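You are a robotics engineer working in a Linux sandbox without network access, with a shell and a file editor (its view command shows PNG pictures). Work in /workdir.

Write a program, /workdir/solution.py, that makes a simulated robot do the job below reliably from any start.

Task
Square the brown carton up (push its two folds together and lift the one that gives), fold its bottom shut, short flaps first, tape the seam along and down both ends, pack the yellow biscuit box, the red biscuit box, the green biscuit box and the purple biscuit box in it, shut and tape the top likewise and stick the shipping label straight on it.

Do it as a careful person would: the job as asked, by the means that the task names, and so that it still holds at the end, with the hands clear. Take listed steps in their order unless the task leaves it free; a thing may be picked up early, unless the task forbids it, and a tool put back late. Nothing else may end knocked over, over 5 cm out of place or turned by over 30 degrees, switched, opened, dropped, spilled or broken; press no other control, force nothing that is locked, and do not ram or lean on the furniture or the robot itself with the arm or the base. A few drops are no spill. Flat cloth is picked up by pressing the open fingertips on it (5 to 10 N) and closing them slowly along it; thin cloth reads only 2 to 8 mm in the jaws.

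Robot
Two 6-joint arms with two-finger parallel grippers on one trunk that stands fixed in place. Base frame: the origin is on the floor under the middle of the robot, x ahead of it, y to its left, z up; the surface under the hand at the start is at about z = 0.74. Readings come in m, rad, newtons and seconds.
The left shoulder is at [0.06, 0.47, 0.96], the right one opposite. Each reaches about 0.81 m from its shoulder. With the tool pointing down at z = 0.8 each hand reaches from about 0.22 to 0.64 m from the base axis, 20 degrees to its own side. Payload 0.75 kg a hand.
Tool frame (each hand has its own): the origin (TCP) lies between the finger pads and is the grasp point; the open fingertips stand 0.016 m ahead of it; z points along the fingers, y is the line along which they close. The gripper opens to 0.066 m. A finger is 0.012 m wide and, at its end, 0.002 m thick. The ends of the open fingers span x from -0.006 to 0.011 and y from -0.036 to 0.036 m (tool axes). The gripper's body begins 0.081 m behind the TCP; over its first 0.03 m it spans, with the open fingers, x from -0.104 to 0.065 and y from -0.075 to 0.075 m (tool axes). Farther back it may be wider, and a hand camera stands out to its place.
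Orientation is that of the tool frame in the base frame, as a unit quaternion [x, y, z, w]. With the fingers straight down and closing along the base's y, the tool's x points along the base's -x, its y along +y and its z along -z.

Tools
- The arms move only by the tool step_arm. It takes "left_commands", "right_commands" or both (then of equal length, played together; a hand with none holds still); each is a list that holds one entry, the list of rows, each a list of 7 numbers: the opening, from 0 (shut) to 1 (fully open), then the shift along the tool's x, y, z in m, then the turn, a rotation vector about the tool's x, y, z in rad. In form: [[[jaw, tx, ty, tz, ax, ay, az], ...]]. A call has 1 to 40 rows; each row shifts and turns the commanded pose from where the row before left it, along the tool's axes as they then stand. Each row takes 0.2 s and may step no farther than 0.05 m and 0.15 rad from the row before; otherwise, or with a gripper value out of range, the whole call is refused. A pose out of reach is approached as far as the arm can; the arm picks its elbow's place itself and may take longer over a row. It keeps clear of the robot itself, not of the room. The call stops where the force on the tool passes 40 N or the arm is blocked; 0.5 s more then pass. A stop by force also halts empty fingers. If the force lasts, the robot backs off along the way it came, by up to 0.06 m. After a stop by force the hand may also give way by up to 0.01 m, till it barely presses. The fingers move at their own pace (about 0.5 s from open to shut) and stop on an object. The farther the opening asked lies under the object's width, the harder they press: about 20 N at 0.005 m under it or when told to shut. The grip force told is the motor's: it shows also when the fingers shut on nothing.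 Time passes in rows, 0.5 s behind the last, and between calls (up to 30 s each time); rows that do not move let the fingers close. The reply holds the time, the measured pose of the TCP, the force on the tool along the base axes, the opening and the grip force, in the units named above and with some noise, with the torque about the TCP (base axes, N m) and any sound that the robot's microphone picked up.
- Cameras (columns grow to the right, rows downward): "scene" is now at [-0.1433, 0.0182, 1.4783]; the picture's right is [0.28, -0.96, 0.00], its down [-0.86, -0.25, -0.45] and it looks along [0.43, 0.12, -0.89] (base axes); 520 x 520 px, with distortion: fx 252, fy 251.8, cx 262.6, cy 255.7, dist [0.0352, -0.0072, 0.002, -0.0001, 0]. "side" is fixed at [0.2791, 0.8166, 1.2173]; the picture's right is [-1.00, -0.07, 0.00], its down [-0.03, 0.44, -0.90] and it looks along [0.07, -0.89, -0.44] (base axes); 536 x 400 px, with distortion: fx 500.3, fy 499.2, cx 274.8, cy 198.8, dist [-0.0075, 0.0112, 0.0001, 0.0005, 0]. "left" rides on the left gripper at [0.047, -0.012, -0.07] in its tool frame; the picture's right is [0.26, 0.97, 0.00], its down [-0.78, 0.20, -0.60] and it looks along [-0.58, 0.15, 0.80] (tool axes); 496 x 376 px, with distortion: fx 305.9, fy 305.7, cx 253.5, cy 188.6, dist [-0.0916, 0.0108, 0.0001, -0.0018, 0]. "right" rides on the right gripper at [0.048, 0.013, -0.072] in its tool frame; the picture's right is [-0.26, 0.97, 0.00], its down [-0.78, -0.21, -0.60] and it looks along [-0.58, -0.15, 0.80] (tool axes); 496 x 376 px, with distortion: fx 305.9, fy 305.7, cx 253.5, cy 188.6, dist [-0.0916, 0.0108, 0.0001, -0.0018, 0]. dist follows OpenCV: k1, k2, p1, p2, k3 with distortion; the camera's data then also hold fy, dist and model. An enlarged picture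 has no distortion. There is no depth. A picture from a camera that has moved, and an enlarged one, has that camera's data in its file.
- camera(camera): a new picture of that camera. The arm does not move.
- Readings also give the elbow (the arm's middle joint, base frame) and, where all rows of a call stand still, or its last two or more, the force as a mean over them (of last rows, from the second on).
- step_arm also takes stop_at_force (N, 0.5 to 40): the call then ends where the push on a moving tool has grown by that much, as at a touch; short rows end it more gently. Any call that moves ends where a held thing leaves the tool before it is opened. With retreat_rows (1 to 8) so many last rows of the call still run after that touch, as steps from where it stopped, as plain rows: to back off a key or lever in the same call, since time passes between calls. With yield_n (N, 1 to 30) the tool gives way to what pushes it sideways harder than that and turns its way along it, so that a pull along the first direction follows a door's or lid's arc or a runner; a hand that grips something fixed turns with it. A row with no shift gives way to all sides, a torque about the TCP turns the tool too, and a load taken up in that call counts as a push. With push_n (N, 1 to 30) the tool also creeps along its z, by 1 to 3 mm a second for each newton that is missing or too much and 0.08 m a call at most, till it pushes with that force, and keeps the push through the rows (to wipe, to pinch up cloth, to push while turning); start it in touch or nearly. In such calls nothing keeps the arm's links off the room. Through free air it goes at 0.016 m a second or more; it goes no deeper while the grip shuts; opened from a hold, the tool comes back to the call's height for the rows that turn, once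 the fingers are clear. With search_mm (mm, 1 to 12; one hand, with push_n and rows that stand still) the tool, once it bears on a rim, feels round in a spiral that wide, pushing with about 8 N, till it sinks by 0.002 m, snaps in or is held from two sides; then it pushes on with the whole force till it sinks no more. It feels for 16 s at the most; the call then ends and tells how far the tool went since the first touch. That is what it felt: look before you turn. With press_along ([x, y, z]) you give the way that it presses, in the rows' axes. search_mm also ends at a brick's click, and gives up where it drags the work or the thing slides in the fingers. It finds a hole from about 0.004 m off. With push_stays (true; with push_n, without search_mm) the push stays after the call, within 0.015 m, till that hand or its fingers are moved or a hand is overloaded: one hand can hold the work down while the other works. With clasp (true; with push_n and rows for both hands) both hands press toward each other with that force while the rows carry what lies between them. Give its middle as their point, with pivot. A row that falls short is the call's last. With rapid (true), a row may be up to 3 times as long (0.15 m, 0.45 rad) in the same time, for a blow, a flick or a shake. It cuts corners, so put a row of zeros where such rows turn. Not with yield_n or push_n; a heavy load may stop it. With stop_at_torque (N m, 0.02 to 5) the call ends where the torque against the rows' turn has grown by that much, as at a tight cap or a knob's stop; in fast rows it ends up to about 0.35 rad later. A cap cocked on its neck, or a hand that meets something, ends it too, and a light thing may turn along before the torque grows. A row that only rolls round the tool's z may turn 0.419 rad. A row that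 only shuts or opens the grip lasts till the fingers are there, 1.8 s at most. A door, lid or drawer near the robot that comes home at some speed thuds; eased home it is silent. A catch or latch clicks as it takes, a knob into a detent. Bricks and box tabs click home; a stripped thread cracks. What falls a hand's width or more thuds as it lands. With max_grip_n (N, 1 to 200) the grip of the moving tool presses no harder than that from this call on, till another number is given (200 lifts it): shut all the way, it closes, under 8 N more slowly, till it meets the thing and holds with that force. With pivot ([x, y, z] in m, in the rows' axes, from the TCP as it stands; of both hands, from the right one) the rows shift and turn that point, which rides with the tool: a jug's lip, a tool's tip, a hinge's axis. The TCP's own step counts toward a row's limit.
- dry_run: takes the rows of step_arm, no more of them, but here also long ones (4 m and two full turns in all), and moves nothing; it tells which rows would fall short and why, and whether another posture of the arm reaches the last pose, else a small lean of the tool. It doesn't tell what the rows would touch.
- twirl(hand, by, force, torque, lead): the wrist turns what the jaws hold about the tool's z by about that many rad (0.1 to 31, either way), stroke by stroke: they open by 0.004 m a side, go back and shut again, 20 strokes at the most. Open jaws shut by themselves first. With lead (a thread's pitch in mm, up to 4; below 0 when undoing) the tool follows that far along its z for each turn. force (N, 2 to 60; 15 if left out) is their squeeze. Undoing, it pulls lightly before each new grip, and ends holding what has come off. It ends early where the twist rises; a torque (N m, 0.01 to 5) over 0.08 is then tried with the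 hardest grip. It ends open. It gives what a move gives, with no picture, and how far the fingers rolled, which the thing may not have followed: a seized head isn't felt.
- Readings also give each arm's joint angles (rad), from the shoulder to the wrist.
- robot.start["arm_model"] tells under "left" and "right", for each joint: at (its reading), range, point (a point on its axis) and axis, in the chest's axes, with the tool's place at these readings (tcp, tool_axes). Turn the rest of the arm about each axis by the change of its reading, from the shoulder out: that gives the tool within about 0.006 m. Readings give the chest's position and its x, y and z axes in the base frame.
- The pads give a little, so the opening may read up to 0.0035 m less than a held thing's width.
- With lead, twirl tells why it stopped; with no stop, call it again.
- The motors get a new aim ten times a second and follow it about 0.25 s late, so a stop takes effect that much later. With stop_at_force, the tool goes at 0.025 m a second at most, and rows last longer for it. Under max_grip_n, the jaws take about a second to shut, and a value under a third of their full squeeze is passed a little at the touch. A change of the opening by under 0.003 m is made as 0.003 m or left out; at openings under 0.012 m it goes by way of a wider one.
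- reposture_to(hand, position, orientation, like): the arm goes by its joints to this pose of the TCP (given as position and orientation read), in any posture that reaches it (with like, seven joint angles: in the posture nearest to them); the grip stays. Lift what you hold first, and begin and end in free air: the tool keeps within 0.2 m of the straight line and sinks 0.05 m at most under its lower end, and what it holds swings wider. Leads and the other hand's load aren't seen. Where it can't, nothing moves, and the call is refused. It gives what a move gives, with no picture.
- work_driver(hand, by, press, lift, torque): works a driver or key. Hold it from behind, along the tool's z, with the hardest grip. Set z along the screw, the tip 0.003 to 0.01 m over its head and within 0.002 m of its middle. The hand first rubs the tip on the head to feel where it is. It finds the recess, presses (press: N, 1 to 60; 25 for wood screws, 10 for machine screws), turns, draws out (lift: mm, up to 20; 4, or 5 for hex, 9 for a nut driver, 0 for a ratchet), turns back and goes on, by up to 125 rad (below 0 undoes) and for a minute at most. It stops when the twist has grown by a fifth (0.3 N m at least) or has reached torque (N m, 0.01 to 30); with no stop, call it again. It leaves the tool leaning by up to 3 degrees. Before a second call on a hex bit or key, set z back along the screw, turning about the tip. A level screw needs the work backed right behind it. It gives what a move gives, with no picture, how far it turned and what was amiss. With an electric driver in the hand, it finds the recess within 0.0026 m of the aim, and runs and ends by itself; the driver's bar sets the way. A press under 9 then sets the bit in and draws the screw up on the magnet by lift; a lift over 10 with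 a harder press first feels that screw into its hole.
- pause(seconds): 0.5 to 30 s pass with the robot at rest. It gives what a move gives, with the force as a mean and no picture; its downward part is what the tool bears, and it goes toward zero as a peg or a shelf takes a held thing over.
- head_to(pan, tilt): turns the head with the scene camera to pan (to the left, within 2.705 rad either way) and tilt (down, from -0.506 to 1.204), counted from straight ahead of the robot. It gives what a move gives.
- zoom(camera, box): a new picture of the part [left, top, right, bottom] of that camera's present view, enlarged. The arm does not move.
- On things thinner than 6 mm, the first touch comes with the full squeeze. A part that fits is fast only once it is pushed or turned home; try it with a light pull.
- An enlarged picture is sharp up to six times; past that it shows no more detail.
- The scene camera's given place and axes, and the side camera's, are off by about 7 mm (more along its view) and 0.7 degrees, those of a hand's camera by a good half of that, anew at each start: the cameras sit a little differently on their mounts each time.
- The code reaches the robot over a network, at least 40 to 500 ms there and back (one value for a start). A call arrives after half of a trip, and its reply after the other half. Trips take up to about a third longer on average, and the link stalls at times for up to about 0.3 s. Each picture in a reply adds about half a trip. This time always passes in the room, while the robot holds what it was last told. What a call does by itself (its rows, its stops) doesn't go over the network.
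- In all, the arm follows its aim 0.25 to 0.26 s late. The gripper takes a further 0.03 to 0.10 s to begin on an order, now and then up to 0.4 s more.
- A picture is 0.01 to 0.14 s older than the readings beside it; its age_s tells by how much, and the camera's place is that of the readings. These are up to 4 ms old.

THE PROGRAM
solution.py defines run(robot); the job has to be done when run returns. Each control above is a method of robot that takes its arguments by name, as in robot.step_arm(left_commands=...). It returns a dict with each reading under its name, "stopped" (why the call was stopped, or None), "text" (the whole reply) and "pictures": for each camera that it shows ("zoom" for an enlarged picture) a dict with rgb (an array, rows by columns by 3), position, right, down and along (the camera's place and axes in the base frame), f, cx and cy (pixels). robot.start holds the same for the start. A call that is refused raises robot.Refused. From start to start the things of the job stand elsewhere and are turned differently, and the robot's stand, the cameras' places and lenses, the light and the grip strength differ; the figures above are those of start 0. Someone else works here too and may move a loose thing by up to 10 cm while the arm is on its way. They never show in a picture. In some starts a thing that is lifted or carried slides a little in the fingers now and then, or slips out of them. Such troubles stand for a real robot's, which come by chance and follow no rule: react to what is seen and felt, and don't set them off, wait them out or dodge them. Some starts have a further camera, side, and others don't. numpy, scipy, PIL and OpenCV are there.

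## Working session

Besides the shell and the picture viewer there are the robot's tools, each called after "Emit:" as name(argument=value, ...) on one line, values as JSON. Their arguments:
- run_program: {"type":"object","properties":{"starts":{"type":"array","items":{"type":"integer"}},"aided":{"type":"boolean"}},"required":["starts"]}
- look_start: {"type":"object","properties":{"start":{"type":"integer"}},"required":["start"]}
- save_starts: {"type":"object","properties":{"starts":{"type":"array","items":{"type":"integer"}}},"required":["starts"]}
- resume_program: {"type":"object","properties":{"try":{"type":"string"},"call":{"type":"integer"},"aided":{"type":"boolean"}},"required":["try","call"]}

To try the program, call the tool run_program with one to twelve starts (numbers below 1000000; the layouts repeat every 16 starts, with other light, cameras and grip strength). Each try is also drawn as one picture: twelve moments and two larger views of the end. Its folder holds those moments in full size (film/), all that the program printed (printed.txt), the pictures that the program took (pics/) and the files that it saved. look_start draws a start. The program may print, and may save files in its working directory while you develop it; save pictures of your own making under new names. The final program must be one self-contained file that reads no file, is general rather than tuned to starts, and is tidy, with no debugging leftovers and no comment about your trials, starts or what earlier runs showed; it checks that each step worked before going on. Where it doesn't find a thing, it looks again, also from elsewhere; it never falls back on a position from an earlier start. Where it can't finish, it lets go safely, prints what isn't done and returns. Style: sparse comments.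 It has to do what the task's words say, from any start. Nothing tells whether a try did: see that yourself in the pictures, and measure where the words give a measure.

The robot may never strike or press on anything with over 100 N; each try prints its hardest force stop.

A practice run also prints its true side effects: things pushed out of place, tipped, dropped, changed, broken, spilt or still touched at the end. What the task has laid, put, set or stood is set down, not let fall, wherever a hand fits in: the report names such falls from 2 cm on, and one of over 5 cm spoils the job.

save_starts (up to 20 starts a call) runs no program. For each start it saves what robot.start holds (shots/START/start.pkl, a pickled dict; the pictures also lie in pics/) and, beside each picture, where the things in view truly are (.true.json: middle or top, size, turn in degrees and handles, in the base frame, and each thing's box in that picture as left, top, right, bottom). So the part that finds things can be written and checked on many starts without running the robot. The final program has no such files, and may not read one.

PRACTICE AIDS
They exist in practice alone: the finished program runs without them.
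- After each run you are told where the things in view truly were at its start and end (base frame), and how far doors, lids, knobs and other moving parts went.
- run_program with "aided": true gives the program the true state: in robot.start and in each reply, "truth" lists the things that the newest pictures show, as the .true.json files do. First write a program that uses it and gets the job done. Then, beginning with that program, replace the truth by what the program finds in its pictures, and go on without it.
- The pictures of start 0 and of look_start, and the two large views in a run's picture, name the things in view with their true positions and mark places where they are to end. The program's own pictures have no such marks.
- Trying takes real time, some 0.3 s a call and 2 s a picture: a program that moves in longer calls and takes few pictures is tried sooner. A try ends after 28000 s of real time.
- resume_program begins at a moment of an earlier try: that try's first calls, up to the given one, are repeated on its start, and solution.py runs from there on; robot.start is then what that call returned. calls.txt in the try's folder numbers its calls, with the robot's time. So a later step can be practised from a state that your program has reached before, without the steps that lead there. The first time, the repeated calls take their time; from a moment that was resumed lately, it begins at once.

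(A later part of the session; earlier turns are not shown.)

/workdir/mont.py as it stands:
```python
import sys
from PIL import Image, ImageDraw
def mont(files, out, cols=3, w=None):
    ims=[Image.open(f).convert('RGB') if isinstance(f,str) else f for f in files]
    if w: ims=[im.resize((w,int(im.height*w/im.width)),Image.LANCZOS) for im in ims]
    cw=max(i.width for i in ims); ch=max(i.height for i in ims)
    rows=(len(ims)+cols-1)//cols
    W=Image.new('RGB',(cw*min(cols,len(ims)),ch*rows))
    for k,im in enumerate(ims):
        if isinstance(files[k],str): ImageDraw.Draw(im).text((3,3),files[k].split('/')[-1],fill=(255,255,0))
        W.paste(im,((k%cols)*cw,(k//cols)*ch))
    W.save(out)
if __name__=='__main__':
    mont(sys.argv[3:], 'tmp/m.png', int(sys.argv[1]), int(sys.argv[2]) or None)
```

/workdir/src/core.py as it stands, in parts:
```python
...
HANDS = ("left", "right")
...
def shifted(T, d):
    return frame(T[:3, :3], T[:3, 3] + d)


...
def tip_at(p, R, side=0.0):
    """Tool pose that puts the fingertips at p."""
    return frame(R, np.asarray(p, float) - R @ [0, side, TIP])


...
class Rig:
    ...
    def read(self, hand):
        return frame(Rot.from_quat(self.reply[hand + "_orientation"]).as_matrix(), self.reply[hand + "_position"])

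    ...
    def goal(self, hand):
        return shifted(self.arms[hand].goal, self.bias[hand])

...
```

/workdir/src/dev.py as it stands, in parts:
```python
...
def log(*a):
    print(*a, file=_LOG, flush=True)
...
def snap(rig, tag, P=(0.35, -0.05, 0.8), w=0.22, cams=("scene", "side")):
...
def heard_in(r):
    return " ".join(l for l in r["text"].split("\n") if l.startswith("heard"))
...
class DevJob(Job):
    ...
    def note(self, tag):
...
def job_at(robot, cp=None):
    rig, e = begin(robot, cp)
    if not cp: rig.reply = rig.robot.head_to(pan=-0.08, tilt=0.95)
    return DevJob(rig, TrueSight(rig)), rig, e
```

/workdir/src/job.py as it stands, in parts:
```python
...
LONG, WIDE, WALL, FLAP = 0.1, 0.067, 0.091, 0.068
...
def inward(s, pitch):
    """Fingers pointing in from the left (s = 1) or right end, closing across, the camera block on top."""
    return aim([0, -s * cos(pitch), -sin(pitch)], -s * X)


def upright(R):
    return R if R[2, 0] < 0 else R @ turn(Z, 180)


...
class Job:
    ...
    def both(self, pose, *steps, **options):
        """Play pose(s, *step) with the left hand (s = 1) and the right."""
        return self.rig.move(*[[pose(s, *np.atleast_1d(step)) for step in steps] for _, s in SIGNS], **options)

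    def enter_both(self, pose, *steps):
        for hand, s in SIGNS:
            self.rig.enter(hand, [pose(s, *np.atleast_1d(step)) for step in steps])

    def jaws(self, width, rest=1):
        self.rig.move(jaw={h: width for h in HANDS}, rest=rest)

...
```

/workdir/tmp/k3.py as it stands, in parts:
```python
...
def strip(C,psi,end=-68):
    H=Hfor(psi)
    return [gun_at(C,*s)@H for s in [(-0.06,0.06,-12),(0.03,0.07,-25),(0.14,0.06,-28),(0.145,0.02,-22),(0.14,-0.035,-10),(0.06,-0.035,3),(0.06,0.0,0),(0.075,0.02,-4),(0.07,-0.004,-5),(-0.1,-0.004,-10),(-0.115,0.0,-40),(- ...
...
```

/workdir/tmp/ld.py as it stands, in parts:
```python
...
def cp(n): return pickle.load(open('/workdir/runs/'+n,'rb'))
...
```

```bash
cd /workdir && cat src/job.py src/dev.py src/exp.py
```

```text
# The carton: half its inner length and width, the height of its walls and of its flaps.
LONG, WIDE, WALL, FLAP = 0.1, 0.067, 0.091, 0.068
SIGNS = (("left", 1), ("right", -1))
DOWN = aim(-Z, Y)
PARK = {"left": frame(DOWN, [0.24, 0.36, 1.0]), "right": frame(DOWN, [0.24, -0.38, 1.0])}
ROLLER = np.array([0.2345, -0.0335, 0])
NOSE = np.array([0.243, 0, -0.029])
GRIP, SWING = 0.015, 43
PINCH = np.array([0.002, 0, 0.011])
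GUN_WEIGHT = 3.6 * Z


def sin(deg):
    return np.sin(np.radians(deg))


def cos(deg):
    return np.cos(np.radians(deg))


def flat(x, y, z, yaw):
    return frame(turn(Z, yaw), [x, y, z])


def yaw_of(T):
    return np.degrees(np.arctan2(T[1, 0], T[0, 0]))


def leaning(outward, forward=0.0):
    """Fingers down and closing along y, the wrist leant to the left and toward the robot."""
    return turn(Y, -forward) @ turn(X, -outward) @ DOWN


def inward(s, pitch):
    """Fingers pointing in from the left (s = 1) or right end, closing across, the camera block on top."""
    return aim([0, -s * cos(pitch), -sin(pitch)], -s * X)


def upright(R):
    return R if R[2, 0] < 0 else R @ turn(Z, 180)


def gun_at(C, y, z, lean, x=0.0):
    """The gun travelling toward the carton's right end with its roller's middle at (x, y, z)."""
    G = np.column_stack([[0, -sin(lean), -cos(lean)], [0, cos(lean), -sin(lean)], X])
    return C @ frame(G, np.array([x, y, z]) - G @ ROLLER)


def easiest(hand, paths, enough=0.13):
    """The first path that keeps enough margin, or else the one that keeps most."""
    return max(paths, key=lambda path: min(best_posture(hand, path)[0], enough))


class Job:
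    def __init__(self, rig, sight):
        self.rig, self.sight = rig, sight

    def both(self, pose, *steps, **options):
        """Play pose(s, *step) with the left hand (s = 1) and the right."""
        return self.rig.move(*[[pose(s, *np.atleast_1d(step)) for step in steps] for _, s in SIGNS], **options)

    def enter_both(self, pose, *steps):
        for hand, s in SIGNS:
            self.rig.enter(hand, [pose(s, *np.atleast_1d(step)) for step in steps])

    def jaws(self, width, rest=1):
        self.rig.move(jaw={h: width for h in HANDS}, rest=rest)

    def park(self, *hands):
        for hand in hands or HANDS:
            self.rig.enter(hand, PARK[hand])

    def crack_open(self, F, heights):
        """Push the two folds together with the fingertips and lift the right one."""
        rig = self.rig

        def fold(s, push, left_z, right_z):
            if s > 0:
                return F @ tip_at([0, LONG - push, left_z], leaning(28), -0.0015)
            return F @ tip_at([0, -LONG - 2 * WIDE + push, right_z], leaning(-14), -0.033)

        rig.move(jaw={"left": 0, "right": 1})
        self.enter_both(fold, (-0.012, 0.1, 0.1), (-0.012, 0, 0))
        self.both(fold, (-0.012, 0.02, 0.02), rest=1)
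        rig.settle(*HANDS, within=0.002)
        self.both(fold, (-0.012, -0.004, -0.004), speed=0.04, rest=1)
        table = [at(inv(F) @ rig.pose(h), [0, side, TIP])[2] for h, side in zip(HANDS, (-0.0015, -0.033))]
        low, high = np.add(table, heights)
        self.both(fold, (-0.01, low, high), speed=0.03, rest=1)
        rig.settle(*HANDS, within=0.0007)
        for push, lift in ((0.004, 0), (0.007, 0.008), (0.01, 0.02), (0.018, 0.025), (0.026, 0.03)):
            self.both(fold, (push, low + 0.2 * push, high + lift), speed=0.03)
        self.note(f"push {push} {np.round(table, 4)}")
        return table

    def square(self, F):
        rig = self.rig
        table = self.crack_open(F, (0.001, 0.0077))
        travel = np.clip(at(F, [0, LONG, 0])[1] + 0.02, 0.02, 0.09)

        def shift(angle):
            return travel * (1 - cos(min(angle, 90)))

        def stop(angle, push=0.008):
            up = np.interp(angle, (55, 100), (0, 0.05))
            p = [0, LONG - shift(angle) - push - up * cos(angle), table[0] + 0.002 + up * sin(angle)]
            return F @ tip_at(p, leaning(np.interp(angle, (45, 85, 110), (28, 46, 58)), 200 * up), -0.0015)

        def notch(angle):
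            push, press, lean = (np.interp(angle, (20, 70, 95), v) for v in ((0.014, 0.01, 0.006), (0, 0, 0.006), (14, 14, 0)))
            p = [0, -LONG - shift(angle) - 2 * WIDE * cos(angle) + push, table[1] + 0.004 + 2 * WIDE * sin(angle) - press]
            return F @ tip_at(p, leaning(-lean), -0.033)

        rig.move(stop(20, 0.014), notch(20), speed=0.03, rest=1)
        self.note("20")
        for angles in ((30, 45), (60, 75), (82, 88), (95, 102), (108, 113)):
            rig.move([stop(a) for a in angles], [notch(a) for a in angles], speed=0.05, rest=1)
            self.note(f"{angles}")
        away = rig.goal("left")
        rig.move(left=[shifted(away, F[:3, :3] @ d) for d in ([0, 0.03, 0.01], [0, 0.07, 0.09], [-0.03, 0.12, 0.17])], speed=0.12)
        self.note("away")
        rig.move(right=[notch(a) for a in (120, 127, 132)], speed=0.05, rest=1)
        self.note("over")
        rig.pause(6)
        rig.move(right=[shifted(rig.goal("right"), F[:3, :3] @ d) for d in ([0, -0.01, 0.07], [0, -0.12, 0.13])], speed=0.08)
        self.park()
        return F @ frame(np.column_stack([Y, Z, X]), [0, -travel, WIDE + 0.003])

    def stand(self, K, C):
        """Take the lying tube by its short bottom flaps and stand it bottom up."""
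        rig = self.rig
        end = C @ frame(np.column_stack([Y, X, -Z]), [0, 0, -WALL / 2])
        R = aim([0, -sin(47), cos(47)], X)
        R = R if R[1, 0] < 0 else R @ turn(Z, 180)

        def pinch(s, share, back=0.0, up=0.0):
            T = blend(K, end, share)
            if up:
                T[2, 3] = TABLE + up + (WALL / 2 + FLAP) * sin(90 * share) + 0.07 * cos(90 * share) + 0.02 * sin(180 * share)
            return T @ tip_at(np.array([s * (LONG + 0.0015), 0.003, -0.091]) - back * R[:, 2], R)

        way = [(v, 0, 0.012) for v in np.linspace(0, 1, 12)] + [(1,)]
        self.jaws(0.7, rest=0)
        self.enter_both(pinch, (0, 0.06, 0.07), (0, 0.05), (0,), *way)
        self.both(pinch, (0, 0.05), rest=1)
        rig.settle(*HANDS, within=0.002)
        self.both(pinch, (0,), speed=0.06, rest=1)
        self.jaws(0, rest=2)
        self.note("pinched")
        self.both(pinch, *way[:-1], speed=0.1)
        self.both(pinch, (1,), speed=0.04, rest=1)
        self.jaws(0.6, rest=2)
        self.both(lambda s, up, tilt: C @ tip_at([0, s * LONG, up], leaning(0, tilt)), (0.07, -35), (0.11, -10), speed=0.12)

    def short_flaps(self, C):
        """Fold both short flaps far in and hold them until their creases have set."""
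        def finger(s, angle, r=0.05, up=0.0):
            p = [0, s * (LONG + 0.0015 - r * sin(angle)), r * cos(angle) - 0.0035 + up]
            return C @ tip_at(p, leaning(12.5 * s, 8))

        self.jaws(0, rest=0)
        self.enter_both(finger, (-30, 0.06, 0.06), (-30, 0.06), (90,), (146,))
        self.both(finger, (-30, 0.06), rest=1)
        self.rig.settle(*HANDS, within=0.002)
        self.both(finger, (0, 0.054), 30, 55, 80, 100, 120, 140, 150, speed=0.08, rest=1)
        self.note("short over")
        self.rig.pause(30)
        self.rig.pause(20)
        self.both(finger, 120, 100, 80, 55, (55, 0.05, 0.07), speed=0.1)

    def long_flaps(self, C, start, far, rest, goal=None):
        """Pinch the long flaps at opposite ends, slide the carton to goal and bend them to far."""
        goal = C if goal is None else goal

        def pinch(s, angle, share=1.0, back=0.0, up=0.0):
            R = upright(inward(s, 31.5))
            T = shifted(blend(C, goal, share), up * Z) @ frame(turn(Y, -s * angle), [s * WIDE, 0, 0])
            return T @ tip_at(np.array([s * 0.0015, s * 0.08, 0.045]) - back * R[:, 2], R)

        slide = [(start, v, 0, 0.004) for v in np.linspace(0, 1, 5)] + [start]
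        bend = list(np.linspace(start, far, 9))
        ease = list(np.linspace(far, rest, 4))
        self.jaws(0.6, rest=0)
        self.enter_both(pinch, (start, 0, 0.06, 0.04), (start, 0, 0.05), (start, 0), *slide, *bend, *ease, (rest, 1, 0.05))
        self.both(pinch, (start, 0, 0.05), rest=1)
        self.rig.settle(*HANDS, within=0.002)
        self.both(pinch, (start, 0), speed=0.08, rest=1)
        self.jaws(0, rest=2)
        self.note("pinched")
        if goal is not C:
            self.both(pinch, *slide, speed=0.08, spin=0.3, rest=1)
            self.note("slid")
        self.both(pinch, *bend, spin=0.4, rest=1)
        self.note("bent")
        self.rig.pause(25)
        self.both(pinch, *ease, spin=0.4, rest=1)
        self.jaws(0.4)
        self.both(pinch, (rest, 1, 0.05), (rest, 1, 0.06, 0.05), speed=0.1)

    def press_shut(self, C):
        """Press both long flaps flat with the left hand's open fingers."""
        rig = self.rig
        path = easiest("left", [[C @ tip_at([0, 0.04, z], upright(turn(Z, yaw) @ inward(1, pitch))) for z in (0.085, 0.06, 0.012, 0.005)]
                                for yaw, pitch in ((0, 35), (0, 28), (8, 28), (12, 25), (18, 25), (-15, 25))])
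        rig.move(jaw={"left": 1.0})
        rig.enter("left", path)
        rig.place(left=path[1], within=0.002)
        rig.go("left", path[2], speed=0.05, push=-7 * Z)
        rig.move(jaw={"left": 0.65}, rest=1)
        rig.go("left", path[3], push=-18 * Z, rest=1)
        self.note("pressed")

    def gun_way(self, G, steps=((0, 8), (10, 7), (20, 5), (30, 4), (40, 2), (50, 1))):
        """From the grip on the lying gun up an arc about its nose; steps pair its rise with the hand's lean."""
        grip = np.array([GRIP, 0, 0])
        return [G @ frame(leaning(0, lean), NOSE + turn(Y, rise) @ (grip - NOSE) - leaning(0, lean) @ PINCH) for rise, lean in steps]

    def take_gun(self, G):
        """Lift the gun so that it hangs from the fingers, and swing it to their near side."""
        rig = self.rig
        way = self.gun_way(G)
        rig.move(jaw={"right": 0.7})
        rig.enter("right", [shifted(way[0], 0.12 * Z)] + way)
        rig.place(right=shifted(way[0], 0.04 * Z), within=0.002)
        rig.place(right=way[0], speed=0.08)
        rig.go("right", way[0], jaw=0, rest=2)
        self.note("gripped")
        rig.go("right", way, speed=0.08, push=GUN_WEIGHT / 2)
        high = [way[-1][0, 3] - 0.06, way[-1][1, 3], 1.06]
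        rig.go("right", [frame(G[:3, :3] @ DOWN, high)], speed=0.08, push=GUN_WEIGHT, rest=2)
        self.note("hanging")
        rig.go("right", [frame(turn(Z, 25) @ leaning(0, a), [0.34, high[1], 1.13]) for a in (25, SWING + 28, SWING)], speed=0.1, spin=0.4, rest=2)
        self.note("swung")

    def return_gun(self, G):
        """Lean the gun forward, stand it on its nose and lay it down."""
        rig = self.rig
        way = self.gun_way(G, ((55, SWING + 32), (50, SWING + 20), (45, 45), (40, 25), (30, 12), (20, 8), (10, 8), (0, 8)))
        high = shifted(way[0], 0.11 * Z)
        rig.go("right", [frame(G[:3, :3] @ leaning(0, SWING), high[:3, 3]), high], speed=0.1, spin=0.4, rest=2)
        self.note("swung back")
        rig.go("right", way[0], speed=0.08, rest=1)
        self.note("nose")
        rig.go("right", way[:4], speed=0.08, spin=0.4, push=GUN_WEIGHT / 2, rest=1)
        self.note("half")
        rig.go("right", way[4:], speed=0.08, push=np.zeros(3), rest=1)
        self.note("laid")
        rig.move(jaw={"right": 0.8}, rest=1)
        rig.go("right", shifted(rig.goal("right"), 0.13 * Z))

    def hold_aside(self, C):
        """Pin the carton down by its near edge, clear of the seam."""
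        rig = self.rig
        path = easiest("left", [[C @ tip_at([-0.042, 0.02, z], upright(turn(Z, yaw) @ inward(1, 36))) for z in (0.04, 0.008, 0.003)]
                                for yaw in (55, 48, 40)])
        rig.go("left", push=np.zeros(3))
        rig.go("left", shifted(rig.goal("left"), 0.04 * Z), speed=0.1)
        rig.move(jaw={"left": 0})
        rig.enter("left", path)
        rig.settle("left", within=0.002)
        rig.go("left", path[1], speed=0.05)
        rig.go("left", path[2], push=-22 * Z, rest=1)
        self.note("pinned")

    def grip_on_gun(self):
        return inv(self.sight.held_gun()) @ self.rig.pose("right")

    def roll(self, C, H, *steps, **options):
        self.rig.go("right", [gun_at(C, *step) @ H for step in steps], **{"speed": 0.04, "rest": 1, **options})
        self.note(f"{steps[-1]}")

    def tack(self, C):
        H = self.grip_on_gun()
        self.roll(C, H, (-0.16, 0.06, -12), (-0.06, 0.045, -12), speed=0.1)
        H = self.grip_on_gun()
        self.roll(C, H, (-0.025, 0.03, -10), (-0.025, 0.014, -8))
        self.roll(C, H, (-0.025, 0.012, -8), push=-4 * Z)
        self.roll(C, H, (-0.085, 0.012, -8))
        self.roll(C, H, (-0.085, 0.03, -10), push=GUN_WEIGHT)
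        self.roll(C, H, (-0.15, 0.09, -20), speed=0.08)

    def slide(self, C, goal):
        """Clasp the end walls between the open fingertips and slide the carton to goal."""
        def clasp(s, share, back=0.0, up=0.0):
            return blend(C, goal, share) @ tip_at([0.018, s * (LONG + 0.002 + back), up - 0.016], upright(inward(s, 9)))

        def squeeze(T, force):
            return {hand: -s * force * T[:3, 1] for hand, s in SIGNS}

        self.jaws(0.9, rest=0)
        self.enter_both(clasp, (0, 0.03, 0.08), (0, 0.02), 0, 0.5, 1, (1, 0.03, 0.06))
        self.both(clasp, (0, 0.02), speed=0.1, rest=1)
        self.rig.settle(*HANDS, within=0.002)
        self.both(clasp, 0, speed=0.04, push=squeeze(C, 10), rest=1)
        self.both(clasp, 0.25, 0.5, 0.75, 1, speed=0.08, spin=0.3, push=squeeze(goal, 10), rest=1)
        self.both(clasp, (1, 0.02), speed=0.05, push=squeeze(goal, 0))
        self.both(clasp, (1, 0.04, 0.03))

    def turn_over(self, C, goal):
        """Pinch the near long flap at both ends and roll the carton onto its taped side."""
        def pinch(s, share, back=0.0, up=0.0):
            M = blend(C, goal, share)
            M[0, 3] += 0.02 * sin(180 * share)
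            M[2, 3] = np.interp(share, (0, 0.1, 0.3, 0.6, 0.9, 1), (C[2, 3] - WALL / 2, 0.895, 0.91, 0.89, 0.83, goal[2, 3] - WALL / 2)) + up
            R = upright(inward(s, np.interp(share, (0.05, 0.95), (38, -35))))
            return M @ frame(turn(Y, 180 * share)) @ tip_at(np.array([-WIDE - 0.0015, s * 0.083, -0.084]) - back * R[:, 2], R)

        roll = np.linspace(0, 1, 21)
        self.jaws(0.45, rest=0)
        self.enter_both(pinch, (0, 0.05, 0.05), (0, 0.04), *roll, (1, 0.05))
        self.both(pinch, (0, 0.04), speed=0.1, rest=1)
        self.rig.settle(*HANDS, within=0.002)
        self.both(pinch, 0, speed=0.04, rest=1)
        self.note("in")
        self.jaws(0, rest=2)
        self.note("pinched")
        for part in np.split(roll[1:], 4):
            self.both(pinch, *part, speed=0.1, spin=0.5)
            self.note(f"roll {part[-1]:.2f}")
        self.both(pinch, (1, 0, -0.003), speed=0.04, rest=1)
        self.jaws(0.4, rest=1)
        self.both(pinch, (1, 0.05), (1, 0.07, 0.05), speed=0.1)
import json, pickle, os
np.set_printoptions(precision=4, suppress=True, linewidth=200)
_LOG = open("log.txt", "w")
def log(*a):
    print(*a, file=_LOG, flush=True)
def truth(rig, reply=None):
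    return {t["name"].replace("brown carton ", "").replace(" biscuit box", ""): t for t in (reply or rig.reply).get("truth", [])}
def state(rig, tag="", hands=HANDS):
    for h in hands:
        P = rig.pose(h); C = rig.goal(h)
        log(f"{tag} t={rig.reply['time_s']} {h[0]} tip", at(P, [0, 0, TIP]), "err mm", np.round(1000 * (P[:3, 3] - C[:3, 3]), 1), "deg", np.round(np.degrees(rotvec(P[:3, :3] @ C[:3, :3].T)), 1), "F", rig.force(h), "o", rig.opening(h), rig.reply[h + "_grip_force"], rig.reply["stopped"] or "")
    extra = [l for l in rig.reply["text"].split("\n") if not l.startswith(("time_s", "left_", "right_", "chest", "head", "left joints", "right joints", "truth"))]
    if extra: log("   ", extra)
def carton(rig, tag=""):
    t = truth(rig)
    c = t.get("brown carton")
    log(tag, "carton", c and (c["centre"], c["yaw"], c["tilt"]), {k.replace(" flap", "").replace("bottom", "b").replace("top", "t").replace(" ", "_"): v["now"] for k, v in t.items() if "now" in v})
_N = [0]
def snap(rig, tag, P=(0.35, -0.05, 0.8), w=0.22, cams=("scene", "side")):
    from PIL import Image
    for c in cams:
        if c in HANDS:
            r = rig.robot.camera(camera=c); pic = r["pictures"][c]
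        else:
            if not hasattr(rig, "_full"): rig._full = {}
            if c not in rig._full:
                try: rig._full[c] = rig.robot.camera(camera=c)["pictures"][c]
                except rig.robot.Refused: continue
            v = View(rig._full[c]); uv = v.project(np.array(P)); H, W = v.rgb.shape[:2]
            s = w * v.K[0, 0] / np.linalg.norm(v.T[:3, 3] - P); sy = min(s * H / W, H / 2); s = sy * W / H
            u0 = np.clip(uv[0] - s, 0, W - 2 * s); v0 = np.clip(uv[1] - sy, 0, H - 2 * sy)
            r = rig.robot.zoom(camera=c, box=[int(u0), int(v0), int(u0 + 2 * s), int(v0 + 2 * sy)]); pic = r["pictures"]["zoom"]
        Image.fromarray(pic["rgb"]).save(f"s{_N[0]:02d}_{tag}_{c}.png")
        if "truth" in r: rig.reply["truth"] = r["truth"]
    _N[0] += 1
def heard_in(r):
    return " ".join(l for l in r["text"].split("\n") if l.startswith("heard"))
class Counter:
    """Counts calls so that checkpoints can be resumed."""
    def __init__(self, robot, n=0):
        self._r, self.n, self.start, self.Refused = robot, n, robot.start, robot.Refused
    def __getattr__(self, k):
        f = getattr(self._r, k)
        def call(**kw):
            self.n += 1
            r = f(**kw)
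            if r.get("stopped"): log(f"   !! call {self.n} {k} stopped:", r["stopped"], heard_in(r))
            return r
        return call
def mark(rig, name, **extra):
    d = {k: v for k, v in rig.__dict__.items() if k not in ("robot",)}
    pickle.dump((rig.robot.n, d, extra), open(f"cp_{name}.pkl", "wb"))
    log(f"## checkpoint {name}: call {rig.robot.n}")
def begin(robot, cp=None, cls=None):
    import sys, types
    m = types.ModuleType(Rig.__module__); m.__dict__.update(globals()); sys.modules[Rig.__module__] = m
    rig = (cls or Rig)(Counter(robot))
    extra = {}
    if cp:
        n, d, extra = pickle.load(open("/workdir/runs/" + cp, "rb"))
        rig.__dict__.update(d); rig.robot.n = n
        for a in rig.arms.values(): a.__dict__.setdefault("push", np.zeros(3))
    return rig, extra
def true_box(rig, fresh=True):
    """Box frame (origin middle, x toward the left wall, y toward the back wall, z bottom to top) and wall angle."""
    if fresh:
        r = rig.robot.zoom(camera="scene", box=[130, 130, 390, 390]); rig.reply["truth"] = r["truth"]
    t = truth(rig)
    th = [t[k]["now"] if k != "back wall" else 180 - t[k]["now"] for k in ("right wall", "left wall", "back wall") if k in t]
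    th = th[0] if th else 90.0
    c, s = np.cos(np.radians(th)), np.sin(np.radians(th))
    o = np.array([-0.067 * c, 0.067 * s, 0])
    loc = {"left wall": (0.1 - 0.134 * c, 0.134 * s, 0), "right wall": (-0.1, 0, 0), "back wall": (-0.1 - 0.134 * c, 0.134 * s, 0)}
    for e, sg in (("bottom", -1), ("top", 1)):
        loc.update({f"front {e} flap": (0, -0.0015, sg * 0.0455), f"back {e} flap": (-0.134 * c, 0.134 * s + 0.0015, sg * 0.0455),
                    f"left {e} flap": (0.1015 - 0.067 * c, 0.067 * s, sg * 0.042), f"right {e} flap": (-0.1015 - 0.067 * c, 0.067 * s, sg * 0.042)})
    A, B = [], []
    for k, p in loc.items():
        if k in t: A.append(np.array(p) - o); B.append(t[k]["pivot"])
        if k in t and k.endswith("wall"): A.append(np.array(p) - o - 0.06 * Z); B.append(t[k]["pivot"] + 0.06 * np.array(t[k]["axis"]))
    if "brown carton" in t: A.append(np.array([0, -0.0015, 0]) - o); B.append(t["brown carton"]["centre"])
    A, B = np.array(A), np.array(B); assert len(A) >= 3
    R = Rot.align_vectors(B - B.mean(0), A - A.mean(0))[0].as_matrix()
    return frame(R, B.mean(0) - R @ A.mean(0)), th
def flaps(rig):
    return " ".join(f"{k[0]}{k.split()[1][0]}={v['now']:.0f}" for k, v in sorted(truth(rig).items(), key=lambda kv: kv[0].split()[1:] + [kv[0]]) if k.endswith("flap"))
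def short(rig, tag):
    try:
        K, th = true_box(rig, False); b = f"box {K[:3, 3].round(3)} x{K[:3, 0].round(2)} z{K[:3, 2].round(2)} th {th}"
    except Exception: b = "box ?"
    log(tag, *[rig.tip(h).round(3) for h in HANDS], rig.force("left").round(0), rig.force("right").round(0), b, flaps(rig), rig.reply["stopped"] or "")
def level(K):
    """Frame at the hinge plane: y along the length toward the left, z up."""
    y = K[:3, 0] * np.sign(K[1, 0]); y = unit([y[0], y[1], 0])
    return frame(np.column_stack([np.cross(y, Z), y, Z]), K[:3, 3] + 0.0455 * Z)
def run(robot):
    try:
        go(robot)
    except Exception as e:
        import traceback; log("FAILED", repr(e), [(f.name, f.lineno) for f in traceback.extract_tb(e.__traceback__)[1:]])
def true_gun(rig, fresh=True):
    """Gun frame (origin handle middle), using the tool's y as a hint."""
    if fresh:
        r = rig.robot.zoom(camera="scene", box=[130, 100, 450, 420]); rig.reply["truth"] = r["truth"]
    g = truth(rig)["red tape gun"]; h = np.array(g["handles"][0]); d = np.array(g["centre"]) - h
    y = rig.pose("right")[:3, 1]
    R = Rot.align_vectors([unit(d), y], [unit([0.093, 0.017, 0]), Y], weights=[100, 1])[0].as_matrix()
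    return frame(R, h)
def heard(rig):
    return " ".join(l for l in rig.reply["text"].split("\n") if l.startswith("heard"))
class TrueSight:
    def __init__(self, rig): self.rig = rig
    def fresh(self):
        r = self.rig.robot.zoom(camera="scene", box=[100, 80, 460, 440]); self.rig.reply["truth"] = r["truth"]; return truth(self.rig)
    def flat_carton(self):
        c = self.fresh()["brown carton"]; return flat(*c["centre"][:2], TABLE, c["yaw"] + 90)
    def tube(self, guess):
        self.fresh(); return true_box(self.rig, False)[0]
    def standing(self, guess):
        t = self.fresh()
        try: return level(true_box(self.rig, False)[0])
        except Exception:
            if "inside" not in t: log("   (carton not listed)"); return guess
            return flat(*t["inside"]["top"][:2], guess[2, 3], wrap(t["inside"]["yaw"] + 90, 180))
    def gun(self):
        g = self.fresh()["red tape gun"]; return flat(*g["handles"][0], g["yaw"])
    def held_gun(self, guess=None):
        self.fresh(); return true_gun(self.rig, False)
class DevJob(Job):
    C = None; watch = True
    def note(self, tag):
        rig = self.rig; hs = heard(rig); st = rig.reply["stopped"] or ""
        out = [f"{rig.robot.n} {tag}: lag"] + [(1000 * rig.lag(h)).round().astype(int) for h in HANDS] + ["o", *[round(1000 * rig.opening(h), 1) for h in HANDS]]
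        if self.watch:
            t = self.sight.fresh()
            try:
                K, th = true_box(rig, False); out += [f"box {K[:3, 3].round(3)} yaw {yaw_of(level(K)):.0f} z{K[:3, 2].round(2)} th {th}", flaps(rig)]
            except Exception: pass
            if "red tape gun" in t and t["red tape gun"]["centre"][2] > 0.78:
                G = true_gun(rig, False); H = inv(rig.pose("right")) @ G
                out += ["psi", round(np.degrees(np.arctan2(H[0, 0], H[2, 0]))), "pry", round(np.degrees(np.arcsin(H[1, 0])))]
                if self.C is not None:
                    D = inv(self.C) @ G
                    out += ["roller", (1000 * at(D, ROLLER)).round().astype(int), "lean", round(np.degrees(np.arctan2(-D[1, 0], -D[2, 0])))]
        log(*out, st, hs)
def job_at(robot, cp=None):
    rig, e = begin(robot, cp)
    if not cp: rig.reply = rig.robot.head_to(pan=-0.08, tilt=0.95)
    return DevJob(rig, TrueSight(rig)), rig, e
def go(robot):
    j, rig, e = job_at(robot, "059_start3/cp_taped.pkl"); C = e["C"]; G = e["G"]
    D = flat(0.325, 0, C[2, 3], 0)
    j.slide(C, D); j.note("slid"); D = j.sight.standing(D); mark(rig, "slid", C=D, G=G)
    E = flat(0.31, -0.01, TABLE + WALL + 0.003, 0)
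    j.turn_over(D, E); j.note("over"); E = j.sight.standing(E); mark(rig, "over", C=E, G=G)
    snap(rig, "over", P=(0.31, -0.03, 0.85), w=0.25)
```

```bash
cd /workdir && ls runs/063_start3 runs/063_start3/* | head -60; cat runs/063_start3/log.txt; tail -30 runs/063_start3/calls.txt | cut -c1-400; cat L b.sh tmp/dry.py
```

```text
runs/063_start3/calls.txt
runs/063_start3/cp_over.pkl
runs/063_start3/cp_slid.pkl
runs/063_start3/film.png
runs/063_start3/log.txt
runs/063_start3/printed.txt
runs/063_start3/s00_over_scene.png
runs/063_start3/s00_over_side.png
runs/063_start3/solution.py

runs/063_start3:
calls.txt
cp_over.pkl
cp_slid.pkl
film
film.png
log.txt
pics
printed.txt
s00_over_scene.png
s00_over_side.png
solution.py

runs/063_start3/film:
00_334s.png
01_334s.png
02_353s.png
03_353s.png
04_353s.png
05_353s.png
06_373s.png
07_373s.png
08_373s.png
09_373s.png
10_384s.png
11_384s.png

runs/063_start3/pics:
239_zoom.json
239_zoom.png
250_zoom.json
250_zoom.png
251_zoom.json
251_zoom.png
258_zoom.json
258_zoom.png
260_zoom.json
260_zoom.png
262_zoom.json
262_zoom.png
265_zoom.json
265_zoom.png
267_zoom.json
267_zoom.png
269_zoom.json
269_zoom.png
273_zoom.json
273_zoom.png
274_zoom.json
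274_zoom.png
213 slid: lag [ 1  2 -5] [ 2 -1 -2] o 59.7 59.7 box [ 0.322 -0.002  0.854] yaw 3 z[-0.  0. -1.] th 87.9 bb=90 fb=90 lb=90 rb=90 lt=-0 rt=-0  
## checkpoint slid: call 215
221 in: lag [  5 -32 -23] [ -3  26 -20] o 29.6 29.6 box [ 0.322 -0.002  0.854] yaw 3 z[ 0. -0. -1.] th 87.9 fb=90 lb=90 rb=90 bt=-0 ft=1 lt=-0 rt=-0  
223 pinched: lag [  7 -31 -21] [ -3  26 -19] o 0.0 0.0 box [ 0.322 -0.002  0.854] yaw 3 z[ 0. -0. -1.] th 87.9 fb=90 lb=90 rb=90 bt=-0 ft=1 lt=-0 rt=-0  
225 roll 0.25: lag [  3 -31 -33] [ -3  25 -23] o 0.0 0.0 box [ 0.322 -0.002  0.854] yaw 3 z[-0.  0. -1.] th 87.9 bb=90 fb=90 lb=90 rb=90 ft=1 lt=-0 rt=-0  
227 roll 0.50: lag [  2 -33 -29] [ -1  25 -23] o 0.0 0.0 box [ 0.322 -0.002  0.854] yaw 3 z[-0.  0. -1.] th 87.9 bb=90 fb=90 lb=90 rb=90 ft=1 lt=-0 rt=-0  
229 roll 0.75: lag [  5 -35 -27] [  2  27 -20] o 0.0 0.0 box [ 0.322 -0.002  0.854] yaw 3 z[-0.  0. -1.] th 87.9 bb=90 fb=90 lb=90 rb=90 ft=1 lt=-0 rt=-0  
231 roll 1.00: lag [  9 -31 -20] [  3  27 -16] o 0.0 0.0 box [ 0.322 -0.002  0.854] yaw 3 z[ 0. -0. -1.] th 87.9 bb=90 fb=90 lb=90 rb=90 bt=-0 lt=-0 rt=-0  
235 over: lag [  6 -33 -27] [  2  27 -17] o 26.1 26.1 box [ 0.322 -0.002  0.854] yaw 3 z[-0.  0. -1.] th 87.9 bb=90 fb=90 lb=90 rb=90 lt=-0 rt=-0  
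## checkpoint over: call 237
210 348.1 s step_arm
211 351.4 s step_arm
212 352.6 s step_arm
213 353.4 s step_arm
214 353.4 s zoom
215 353.6 s zoom
216 354.7 s step_arm
217 361.3 s step_arm
218 362.8 s step_arm
219 364.2 s step_arm
220 365.2 s step_arm
221 366.1 s step_arm
222 366.2 s zoom
223 367.6 s step_arm
224 367.7 s zoom
225 370.5 s step_arm
226 370.6 s zoom
227 373.2 s step_arm
228 373.4 s zoom
229 376.0 s step_arm
230 376.2 s zoom
231 378.9 s step_arm
232 378.9 s zoom
233 380.1 s step_arm
234 381.3 s step_arm
235 383.3 s step_arm
236 383.4 s zoom
237 383.6 s zoom
238 383.7 s zoom
239 384.1 s zoom
#!/bin/bash
cd /workdir; CUT=${CUT:-250} ./last.sh "$@" | sed 's/ z\[-\?0\. *-\?0\. *-\?1\. *\]//; s/ th 8[6-9][0-9.]*//; s/ [lr]t=-\?0//g; s/  */ /g'
#!/bin/bash
# build a practice solution.py from parts
cd /workdir; cat "$@" > solution.py; python3 -c "import ast;ast.parse(open('solution.py').read())"
# offline dry run of src/exp.py with an ideal robot: python3 tmp/dry.py
exec(open('tmp/ld.py').read())
import re
class FakeSight:
    def __init__(s,rig): s.rig=rig; s.psi=SWING
    def standing(s,g): return g
    def tube(s,g): return g
    def held_gun(s,g=None):
        R = aim([cos(s.psi), 0, sin(s.psi)], Y); return s.rig.pose('right')@inv(frame(R, np.array([GRIP, 0, 0]) - R @ [0.004, 0, 0.012]))
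    def flat_carton(s): return flat(0.33,0.002,TABLE,0)
    def gun(s): return flat(0.29,-0.344,0.769,0)
def job_at(robot,c=None):
    j,rig=fake(); e={}
    if c:
        n,d,e=cp(c); r=rig.robot; rig.__dict__.update(d); r.s=dict(rig.reply); r.s['stopped']=None
        for a in rig.arms.values(): a.__dict__.setdefault("push", np.zeros(3))
    j.sight=FakeSight(rig); return j,rig,e
mark=snap=lambda *a,**k: None
exec(open('src/exp.py').read()); go(None); print('dry ok')
```

```bash
cd /workdir && cat tmp/ld.py; cat last.sh; cat > tmp/t1.py <<'E'
exec(open('tmp/ld.py').read())
n,d,e=cp('063_start3/cp_slid.pkl')
print(d['reply']['text'][:1500])
for h in HANDS:
    a=d['arms'][h]; print(h,a.q.round(2),a.band.round(4), a.goal.round(3), a.push)
n,d,e=cp('063_start3/cp_over.pkl')
for h in HANDS:
    a=d['arms'][h]; print(h,a.q.round(2),a.band.round(4), a.push)
print(d['reply']['text'][:1500])
E
python3 tmp/t1.py; python3 mont.py 3 600 runs/063_start3/film/0[2-9]*.png
```

```text
import pickle,sys,types
src=''.join(open(f'/workdir/src/{n}.py').read() for n in ('core','room','job'))+open('/workdir/src/dev.py').read().replace('open("log.txt", "w")','sys.stdout')
m=types.ModuleType('<run_path>'); m.sys=sys; exec(src,m.__dict__); sys.modules['<run_path>']=m
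globals().update({k:v for k,v in m.__dict__.items() if not k.startswith('__')})
np.set_printoptions(precision=3,suppress=True,linewidth=200)
def cp(n): return pickle.load(open('/workdir/runs/'+n,'rb'))
class Fake:
    """Ideal robot for offline reach checks."""
    class Refused(Exception): pass
    def __init__(self, start):
        self.start=dict(start); self.s=dict(start); self.s['stopped']=None; self.s['text']=''; self.n=0; self.rows=0; self.rig=None; self.trace=[]
    def step_arm(self, **kw):
        self.n+=1; self.rows+=max(len(v[0]) for k,v in kw.items() if k.endswith('commands'))
        for h in HANDS:
            a=self.rig.arms[h]; self.s[h+'_position']=a.goal[:3,3]; self.s[h+'_orientation']=Rot.from_matrix(a.goal[:3,:3]).as_quat(); self.s[h+'_joint angles']=np.insert(a.q,2,0)
        return dict(self.s)
    def pause(self,**k): return dict(self.s)
def fake(start=3):
    r=Fake(pickle.load(open(f'/workdir/shots/{start}/start.pkl','rb'))); rig=Rig(r); r.rig=rig
    j=Job(rig,None); j.note=lambda tag: None
    return j,rig
def explain(hand,path):
    for q in postures(hand,path[0]):
        out=[]
        for A,B in zip(path[:1]+path,path):
            m,q2=margin(hand,[A,B],q); out.append(f"{m:.2f}"); q=q2
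            if m<0: out.append(str(q.round(2))+str(B[:3,3].round(3))); 
            if m<=-1: break
        print(hand,*out)
_enter=Rig.enter
def enter(self,hand,path):
    try: return _enter(self,hand,path)
    except Failed: explain(hand,list(np.reshape(path,(-1,4,4)))); raise
Rig.enter=enter
#!/bin/bash
# last.sh COLS WIDTH GLOB : print the newest run's log and build a montage
cd /workdir; R=$(ls -d runs/* | sort -V | tail -1); echo $R; cut -c1-${CUT:-230} $R/log.txt | tail -${N:-60}
python3 -c "from PIL import Image; Image.new('RGB',(8,8)).save('/workdir/tmp/m.png')"
[ -n "$1" ] && (c=$1; w=$2; shift 2; fs=""; for g in "$@"; do fs="$fs $(ls $R/$g 2>/dev/null)"; done; python3 mont.py $c $w $fs 2>/dev/null)
true
time_s: 353.4
left_position: [0.342, 0.1554, 0.9206]
left_orientation: [0.53, 0.533, -0.469, 0.464]
left_ft_force: [3.7, -3.3, -5.0]
left_torque: [0.08, -0.09, 0.09]
left_opening: 0.0597
left_grip_force: 0.1
left_joint angles: [0.391, 0.393, 0.0, 2.279, -1.279, -1.279, 0.459]
left_elbow: [0.2171, 0.4051, 1.214]
right_position: [0.341, -0.1572, 0.9176]
right_orientation: [0.539, -0.538, -0.464, -0.453]
right_ft_force: [4.0, 2.1, -5.6]
right_torque: [0.11, -0.09, -0.03]
right_opening: 0.0597
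right_grip_force: 0.1
right_joint angles: [0.387, 0.386, 0.0, 2.278, 1.833, 1.258, -2.663]
right_elbow: [0.215, -0.407, 1.216]
left joints allow a turn about the tool's z of: [3.491, -2.443]
right joints allow a turn about the tool's z of: [5.585, -0.349]
chest position: [-0.0001, 0.0, 0.9601]
chest axes: [[1.0, 0.0, 0.0], [0.0, 1.0, 0.0], [0.0, 0.0, 1.0]]
head pan, tilt: [-0.08, 0.948]
left [ 0.39  0.39  2.28 -1.29 -1.26  0.46] [[-0.004 -0.016 -0.01  -0.001 -0.015 -0.006]
 [ 0.001  0.02   0.006  0.005  0.002  0.006]] [[-0.     1.    -0.     0.343]
 [ 0.156 -0.    -0.988  0.158]
 [-0.988 -0.    -0.156  0.916]
 [ 0.     0.     0.     1.   ]] [0. 0. 0.]
right [ 0.39  0.39  2.28  1.85  1.26 -2.68] [[-0.004 -0.016 -0.009 -0.024 -0.006 -0.001]
 [ 0.006  0.008  0.007 -0.003  0.001  0.021]] [[ 0.    -1.     0.     0.343]
 [-0.156 -0.     0.988 -0.158]
 [-0.988  0.    -0.156  0.916]
 [ 0.     0.     0.     1.   ]] [0. 0. 0.]
left [0.47 0.15 1.99 1.2  0.9  1.29] [[-0.003 -0.016 -0.006  0.001 -0.014 -0.02 ]
 [ 0.005  0.021  0.007  0.015  0.007  0.002]] [0. 0. 0.]
right [0.42 0.13 2.02 1.19 0.93 1.26] [[-0.003 -0.015 -0.003 -0.021 -0.005 -0.01 ]
 [ 0.01   0.01   0.009  0.008  0.003  0.019]] [0. 0. 0.]
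time_s: 383.3
left_position: [0.3728, 0.1763, 0.9981]
left_orientation: [0.622, -0.621, 0.33, 0.344]
left_ft_force: [-0.9, -0.9, -5.0]
left_torque: [-0.03, -0.08, 0.08]
left_opening: 0.0261
left_grip_force: 0.0
left_joint angles: [0.38, 0.068, 0.0, 2.021, 1.175, 1.016, 1.297]
left_elbow: [0.1339, 0.4402, 1.255]
right_position: [0.377, -0.1901, 0.9888]
right_orientation: [0.629, 0.627, 0.319, -0.329]
right_ft_force: [-0.4, 1.1, -4.3]
right_torque: [0.08, -0.1, -0.08]
right_opening: 0.0261
right_grip_force: 0.0
right_joint angles: [0.351, 0.072, 0.0, 2.025, 1.127, 1.021, 1.297]
right_elbow: [0.1359, -0.4419, 1.2548]
left joints allow a turn about the tool's z of: [4.363, -1.745]
right joints allow a turn about the tool's z of: [1.745, -4.363]
chest position: [-0.0001, 0.0, 0.9601]
chest axes: [[1.0, 0.0, 0.0], [0.0, 1.0, 0.0], [0.0, 0.0, 1.0]]
head pan, tilt: [-0.08, 0.948]
```

View /workdir/tmp/m.png

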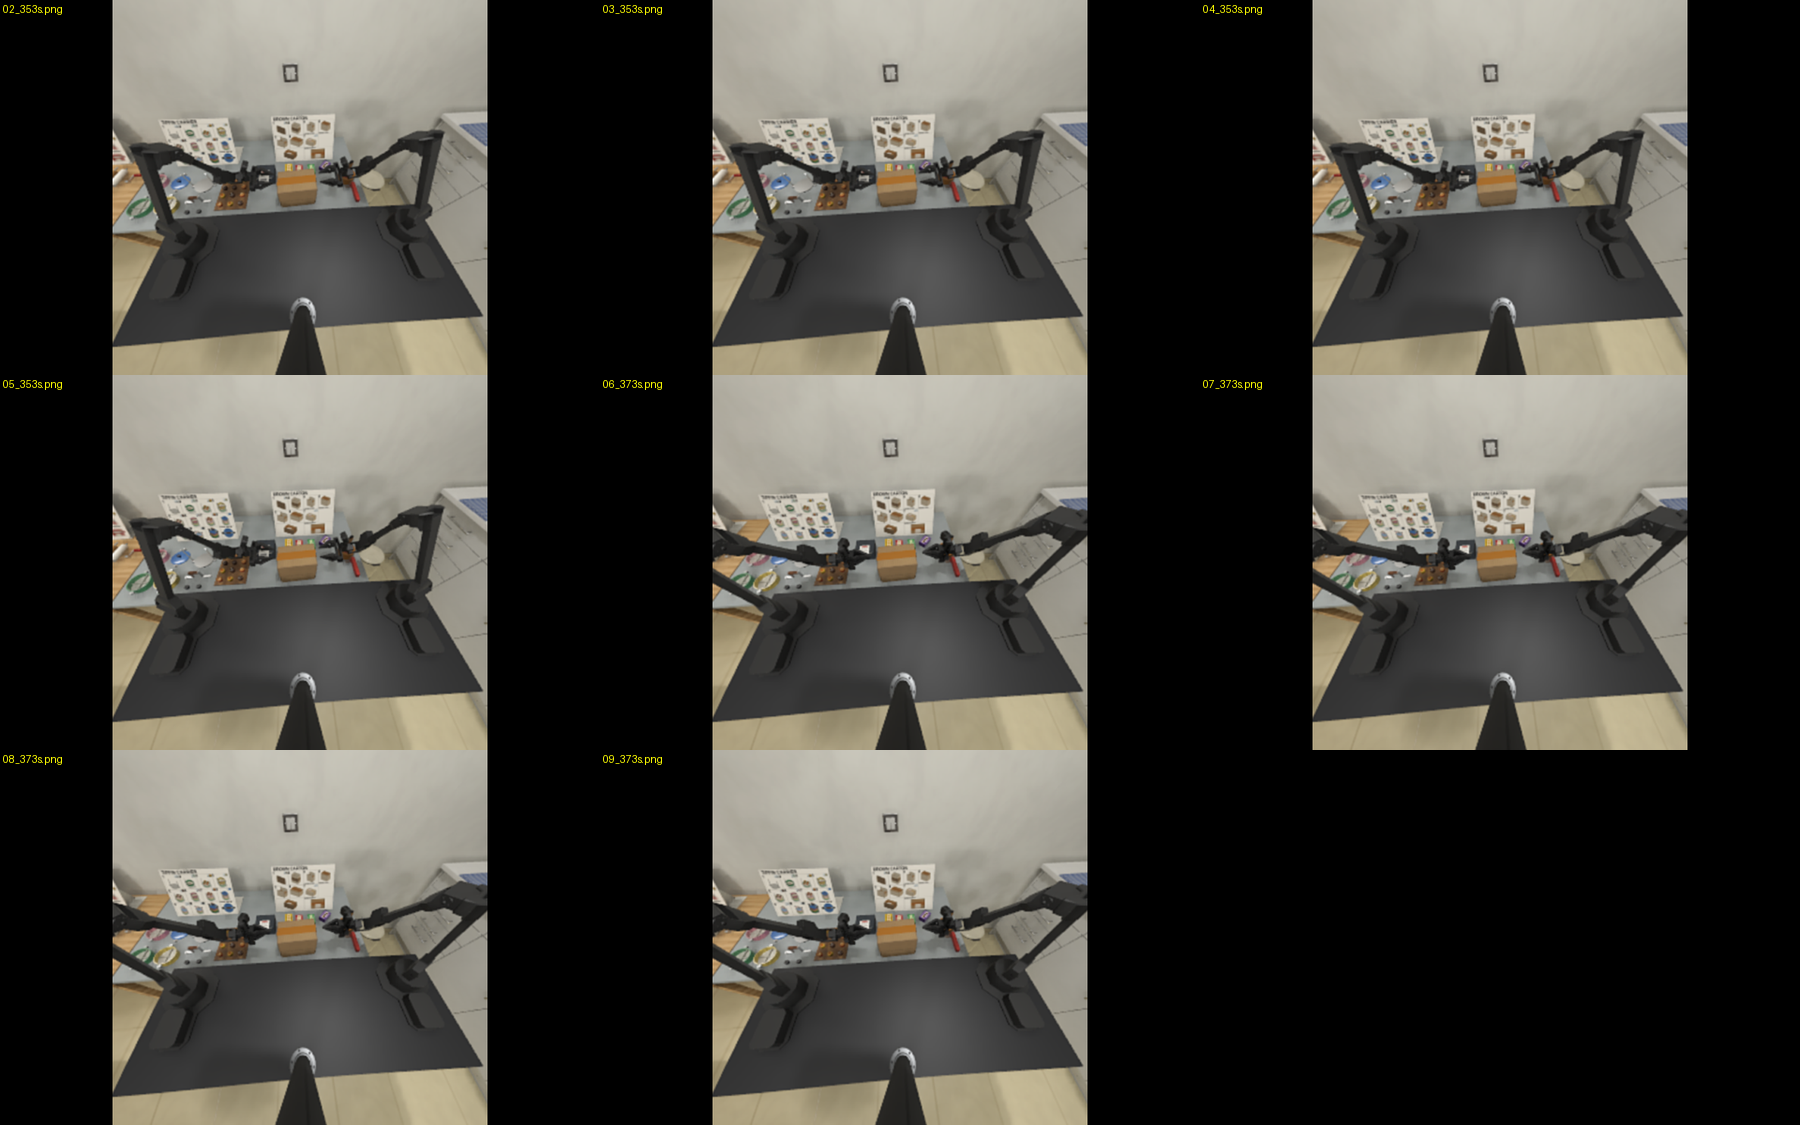

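```bash
cd /workdir && python3 - <<'E'
s=open('src/dev.py').read()
s=s.replace('''            if r.get("stopped"): log(f"   !! call {self.n} {k} stopped:", r["stopped"], heard_in(r))
''','''            if r.get("stopped"): log(f"   !! call {self.n} {k} stopped:", r["stopped"], heard_in(r))
            if k in ("step_arm", "dry_run"):
                extra = [l for l in r["text"].split("\\n") if l.strip() and not l.startswith(("time_s", "left_", "right_", "chest", "head", "left joints", "right joints", "truth", "heard", "stopped"))]
                if extra: log(f"   ?? call {self.n}", str(extra)[:400])
''')
open('src/dev.py','w').write(s)
E
cat > src/exp.py <<'E'
def go(robot):
    j, rig, e = job_at(robot, "063_start3/cp_slid.pkl"); C = e["C"]; G = e["G"]
    def pinch(s, back=0.0, up=0.0):
        R = upright(inward(s, 38))
        return shifted(C, (up - WALL / 2) * Z) @ tip_at(np.array([-WIDE - 0.0015, s * 0.083, -0.084]) - back * R[:, 2], R)
    j.jaws(0.45, rest=0)
    j.enter_both(pinch, (0.05, 0.05), (0.04,), 0); j.note("entered")
    j.both(pinch, (0.04,), speed=0.1, rest=1); j.note("back")
    log(rig.reply["text"])
    for b in (0.03, 0.02, 0.01, 0):
        j.both(pinch, b, speed=0.04, rest=1); j.note(f"in {b}")
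    snap(rig, "in", P=(0.26, 0.1, 0.8), w=0.15)
E
./b.sh src/core.py src/room.py src/job.py src/dev.py src/exp.py
```

```text
(no output)
```

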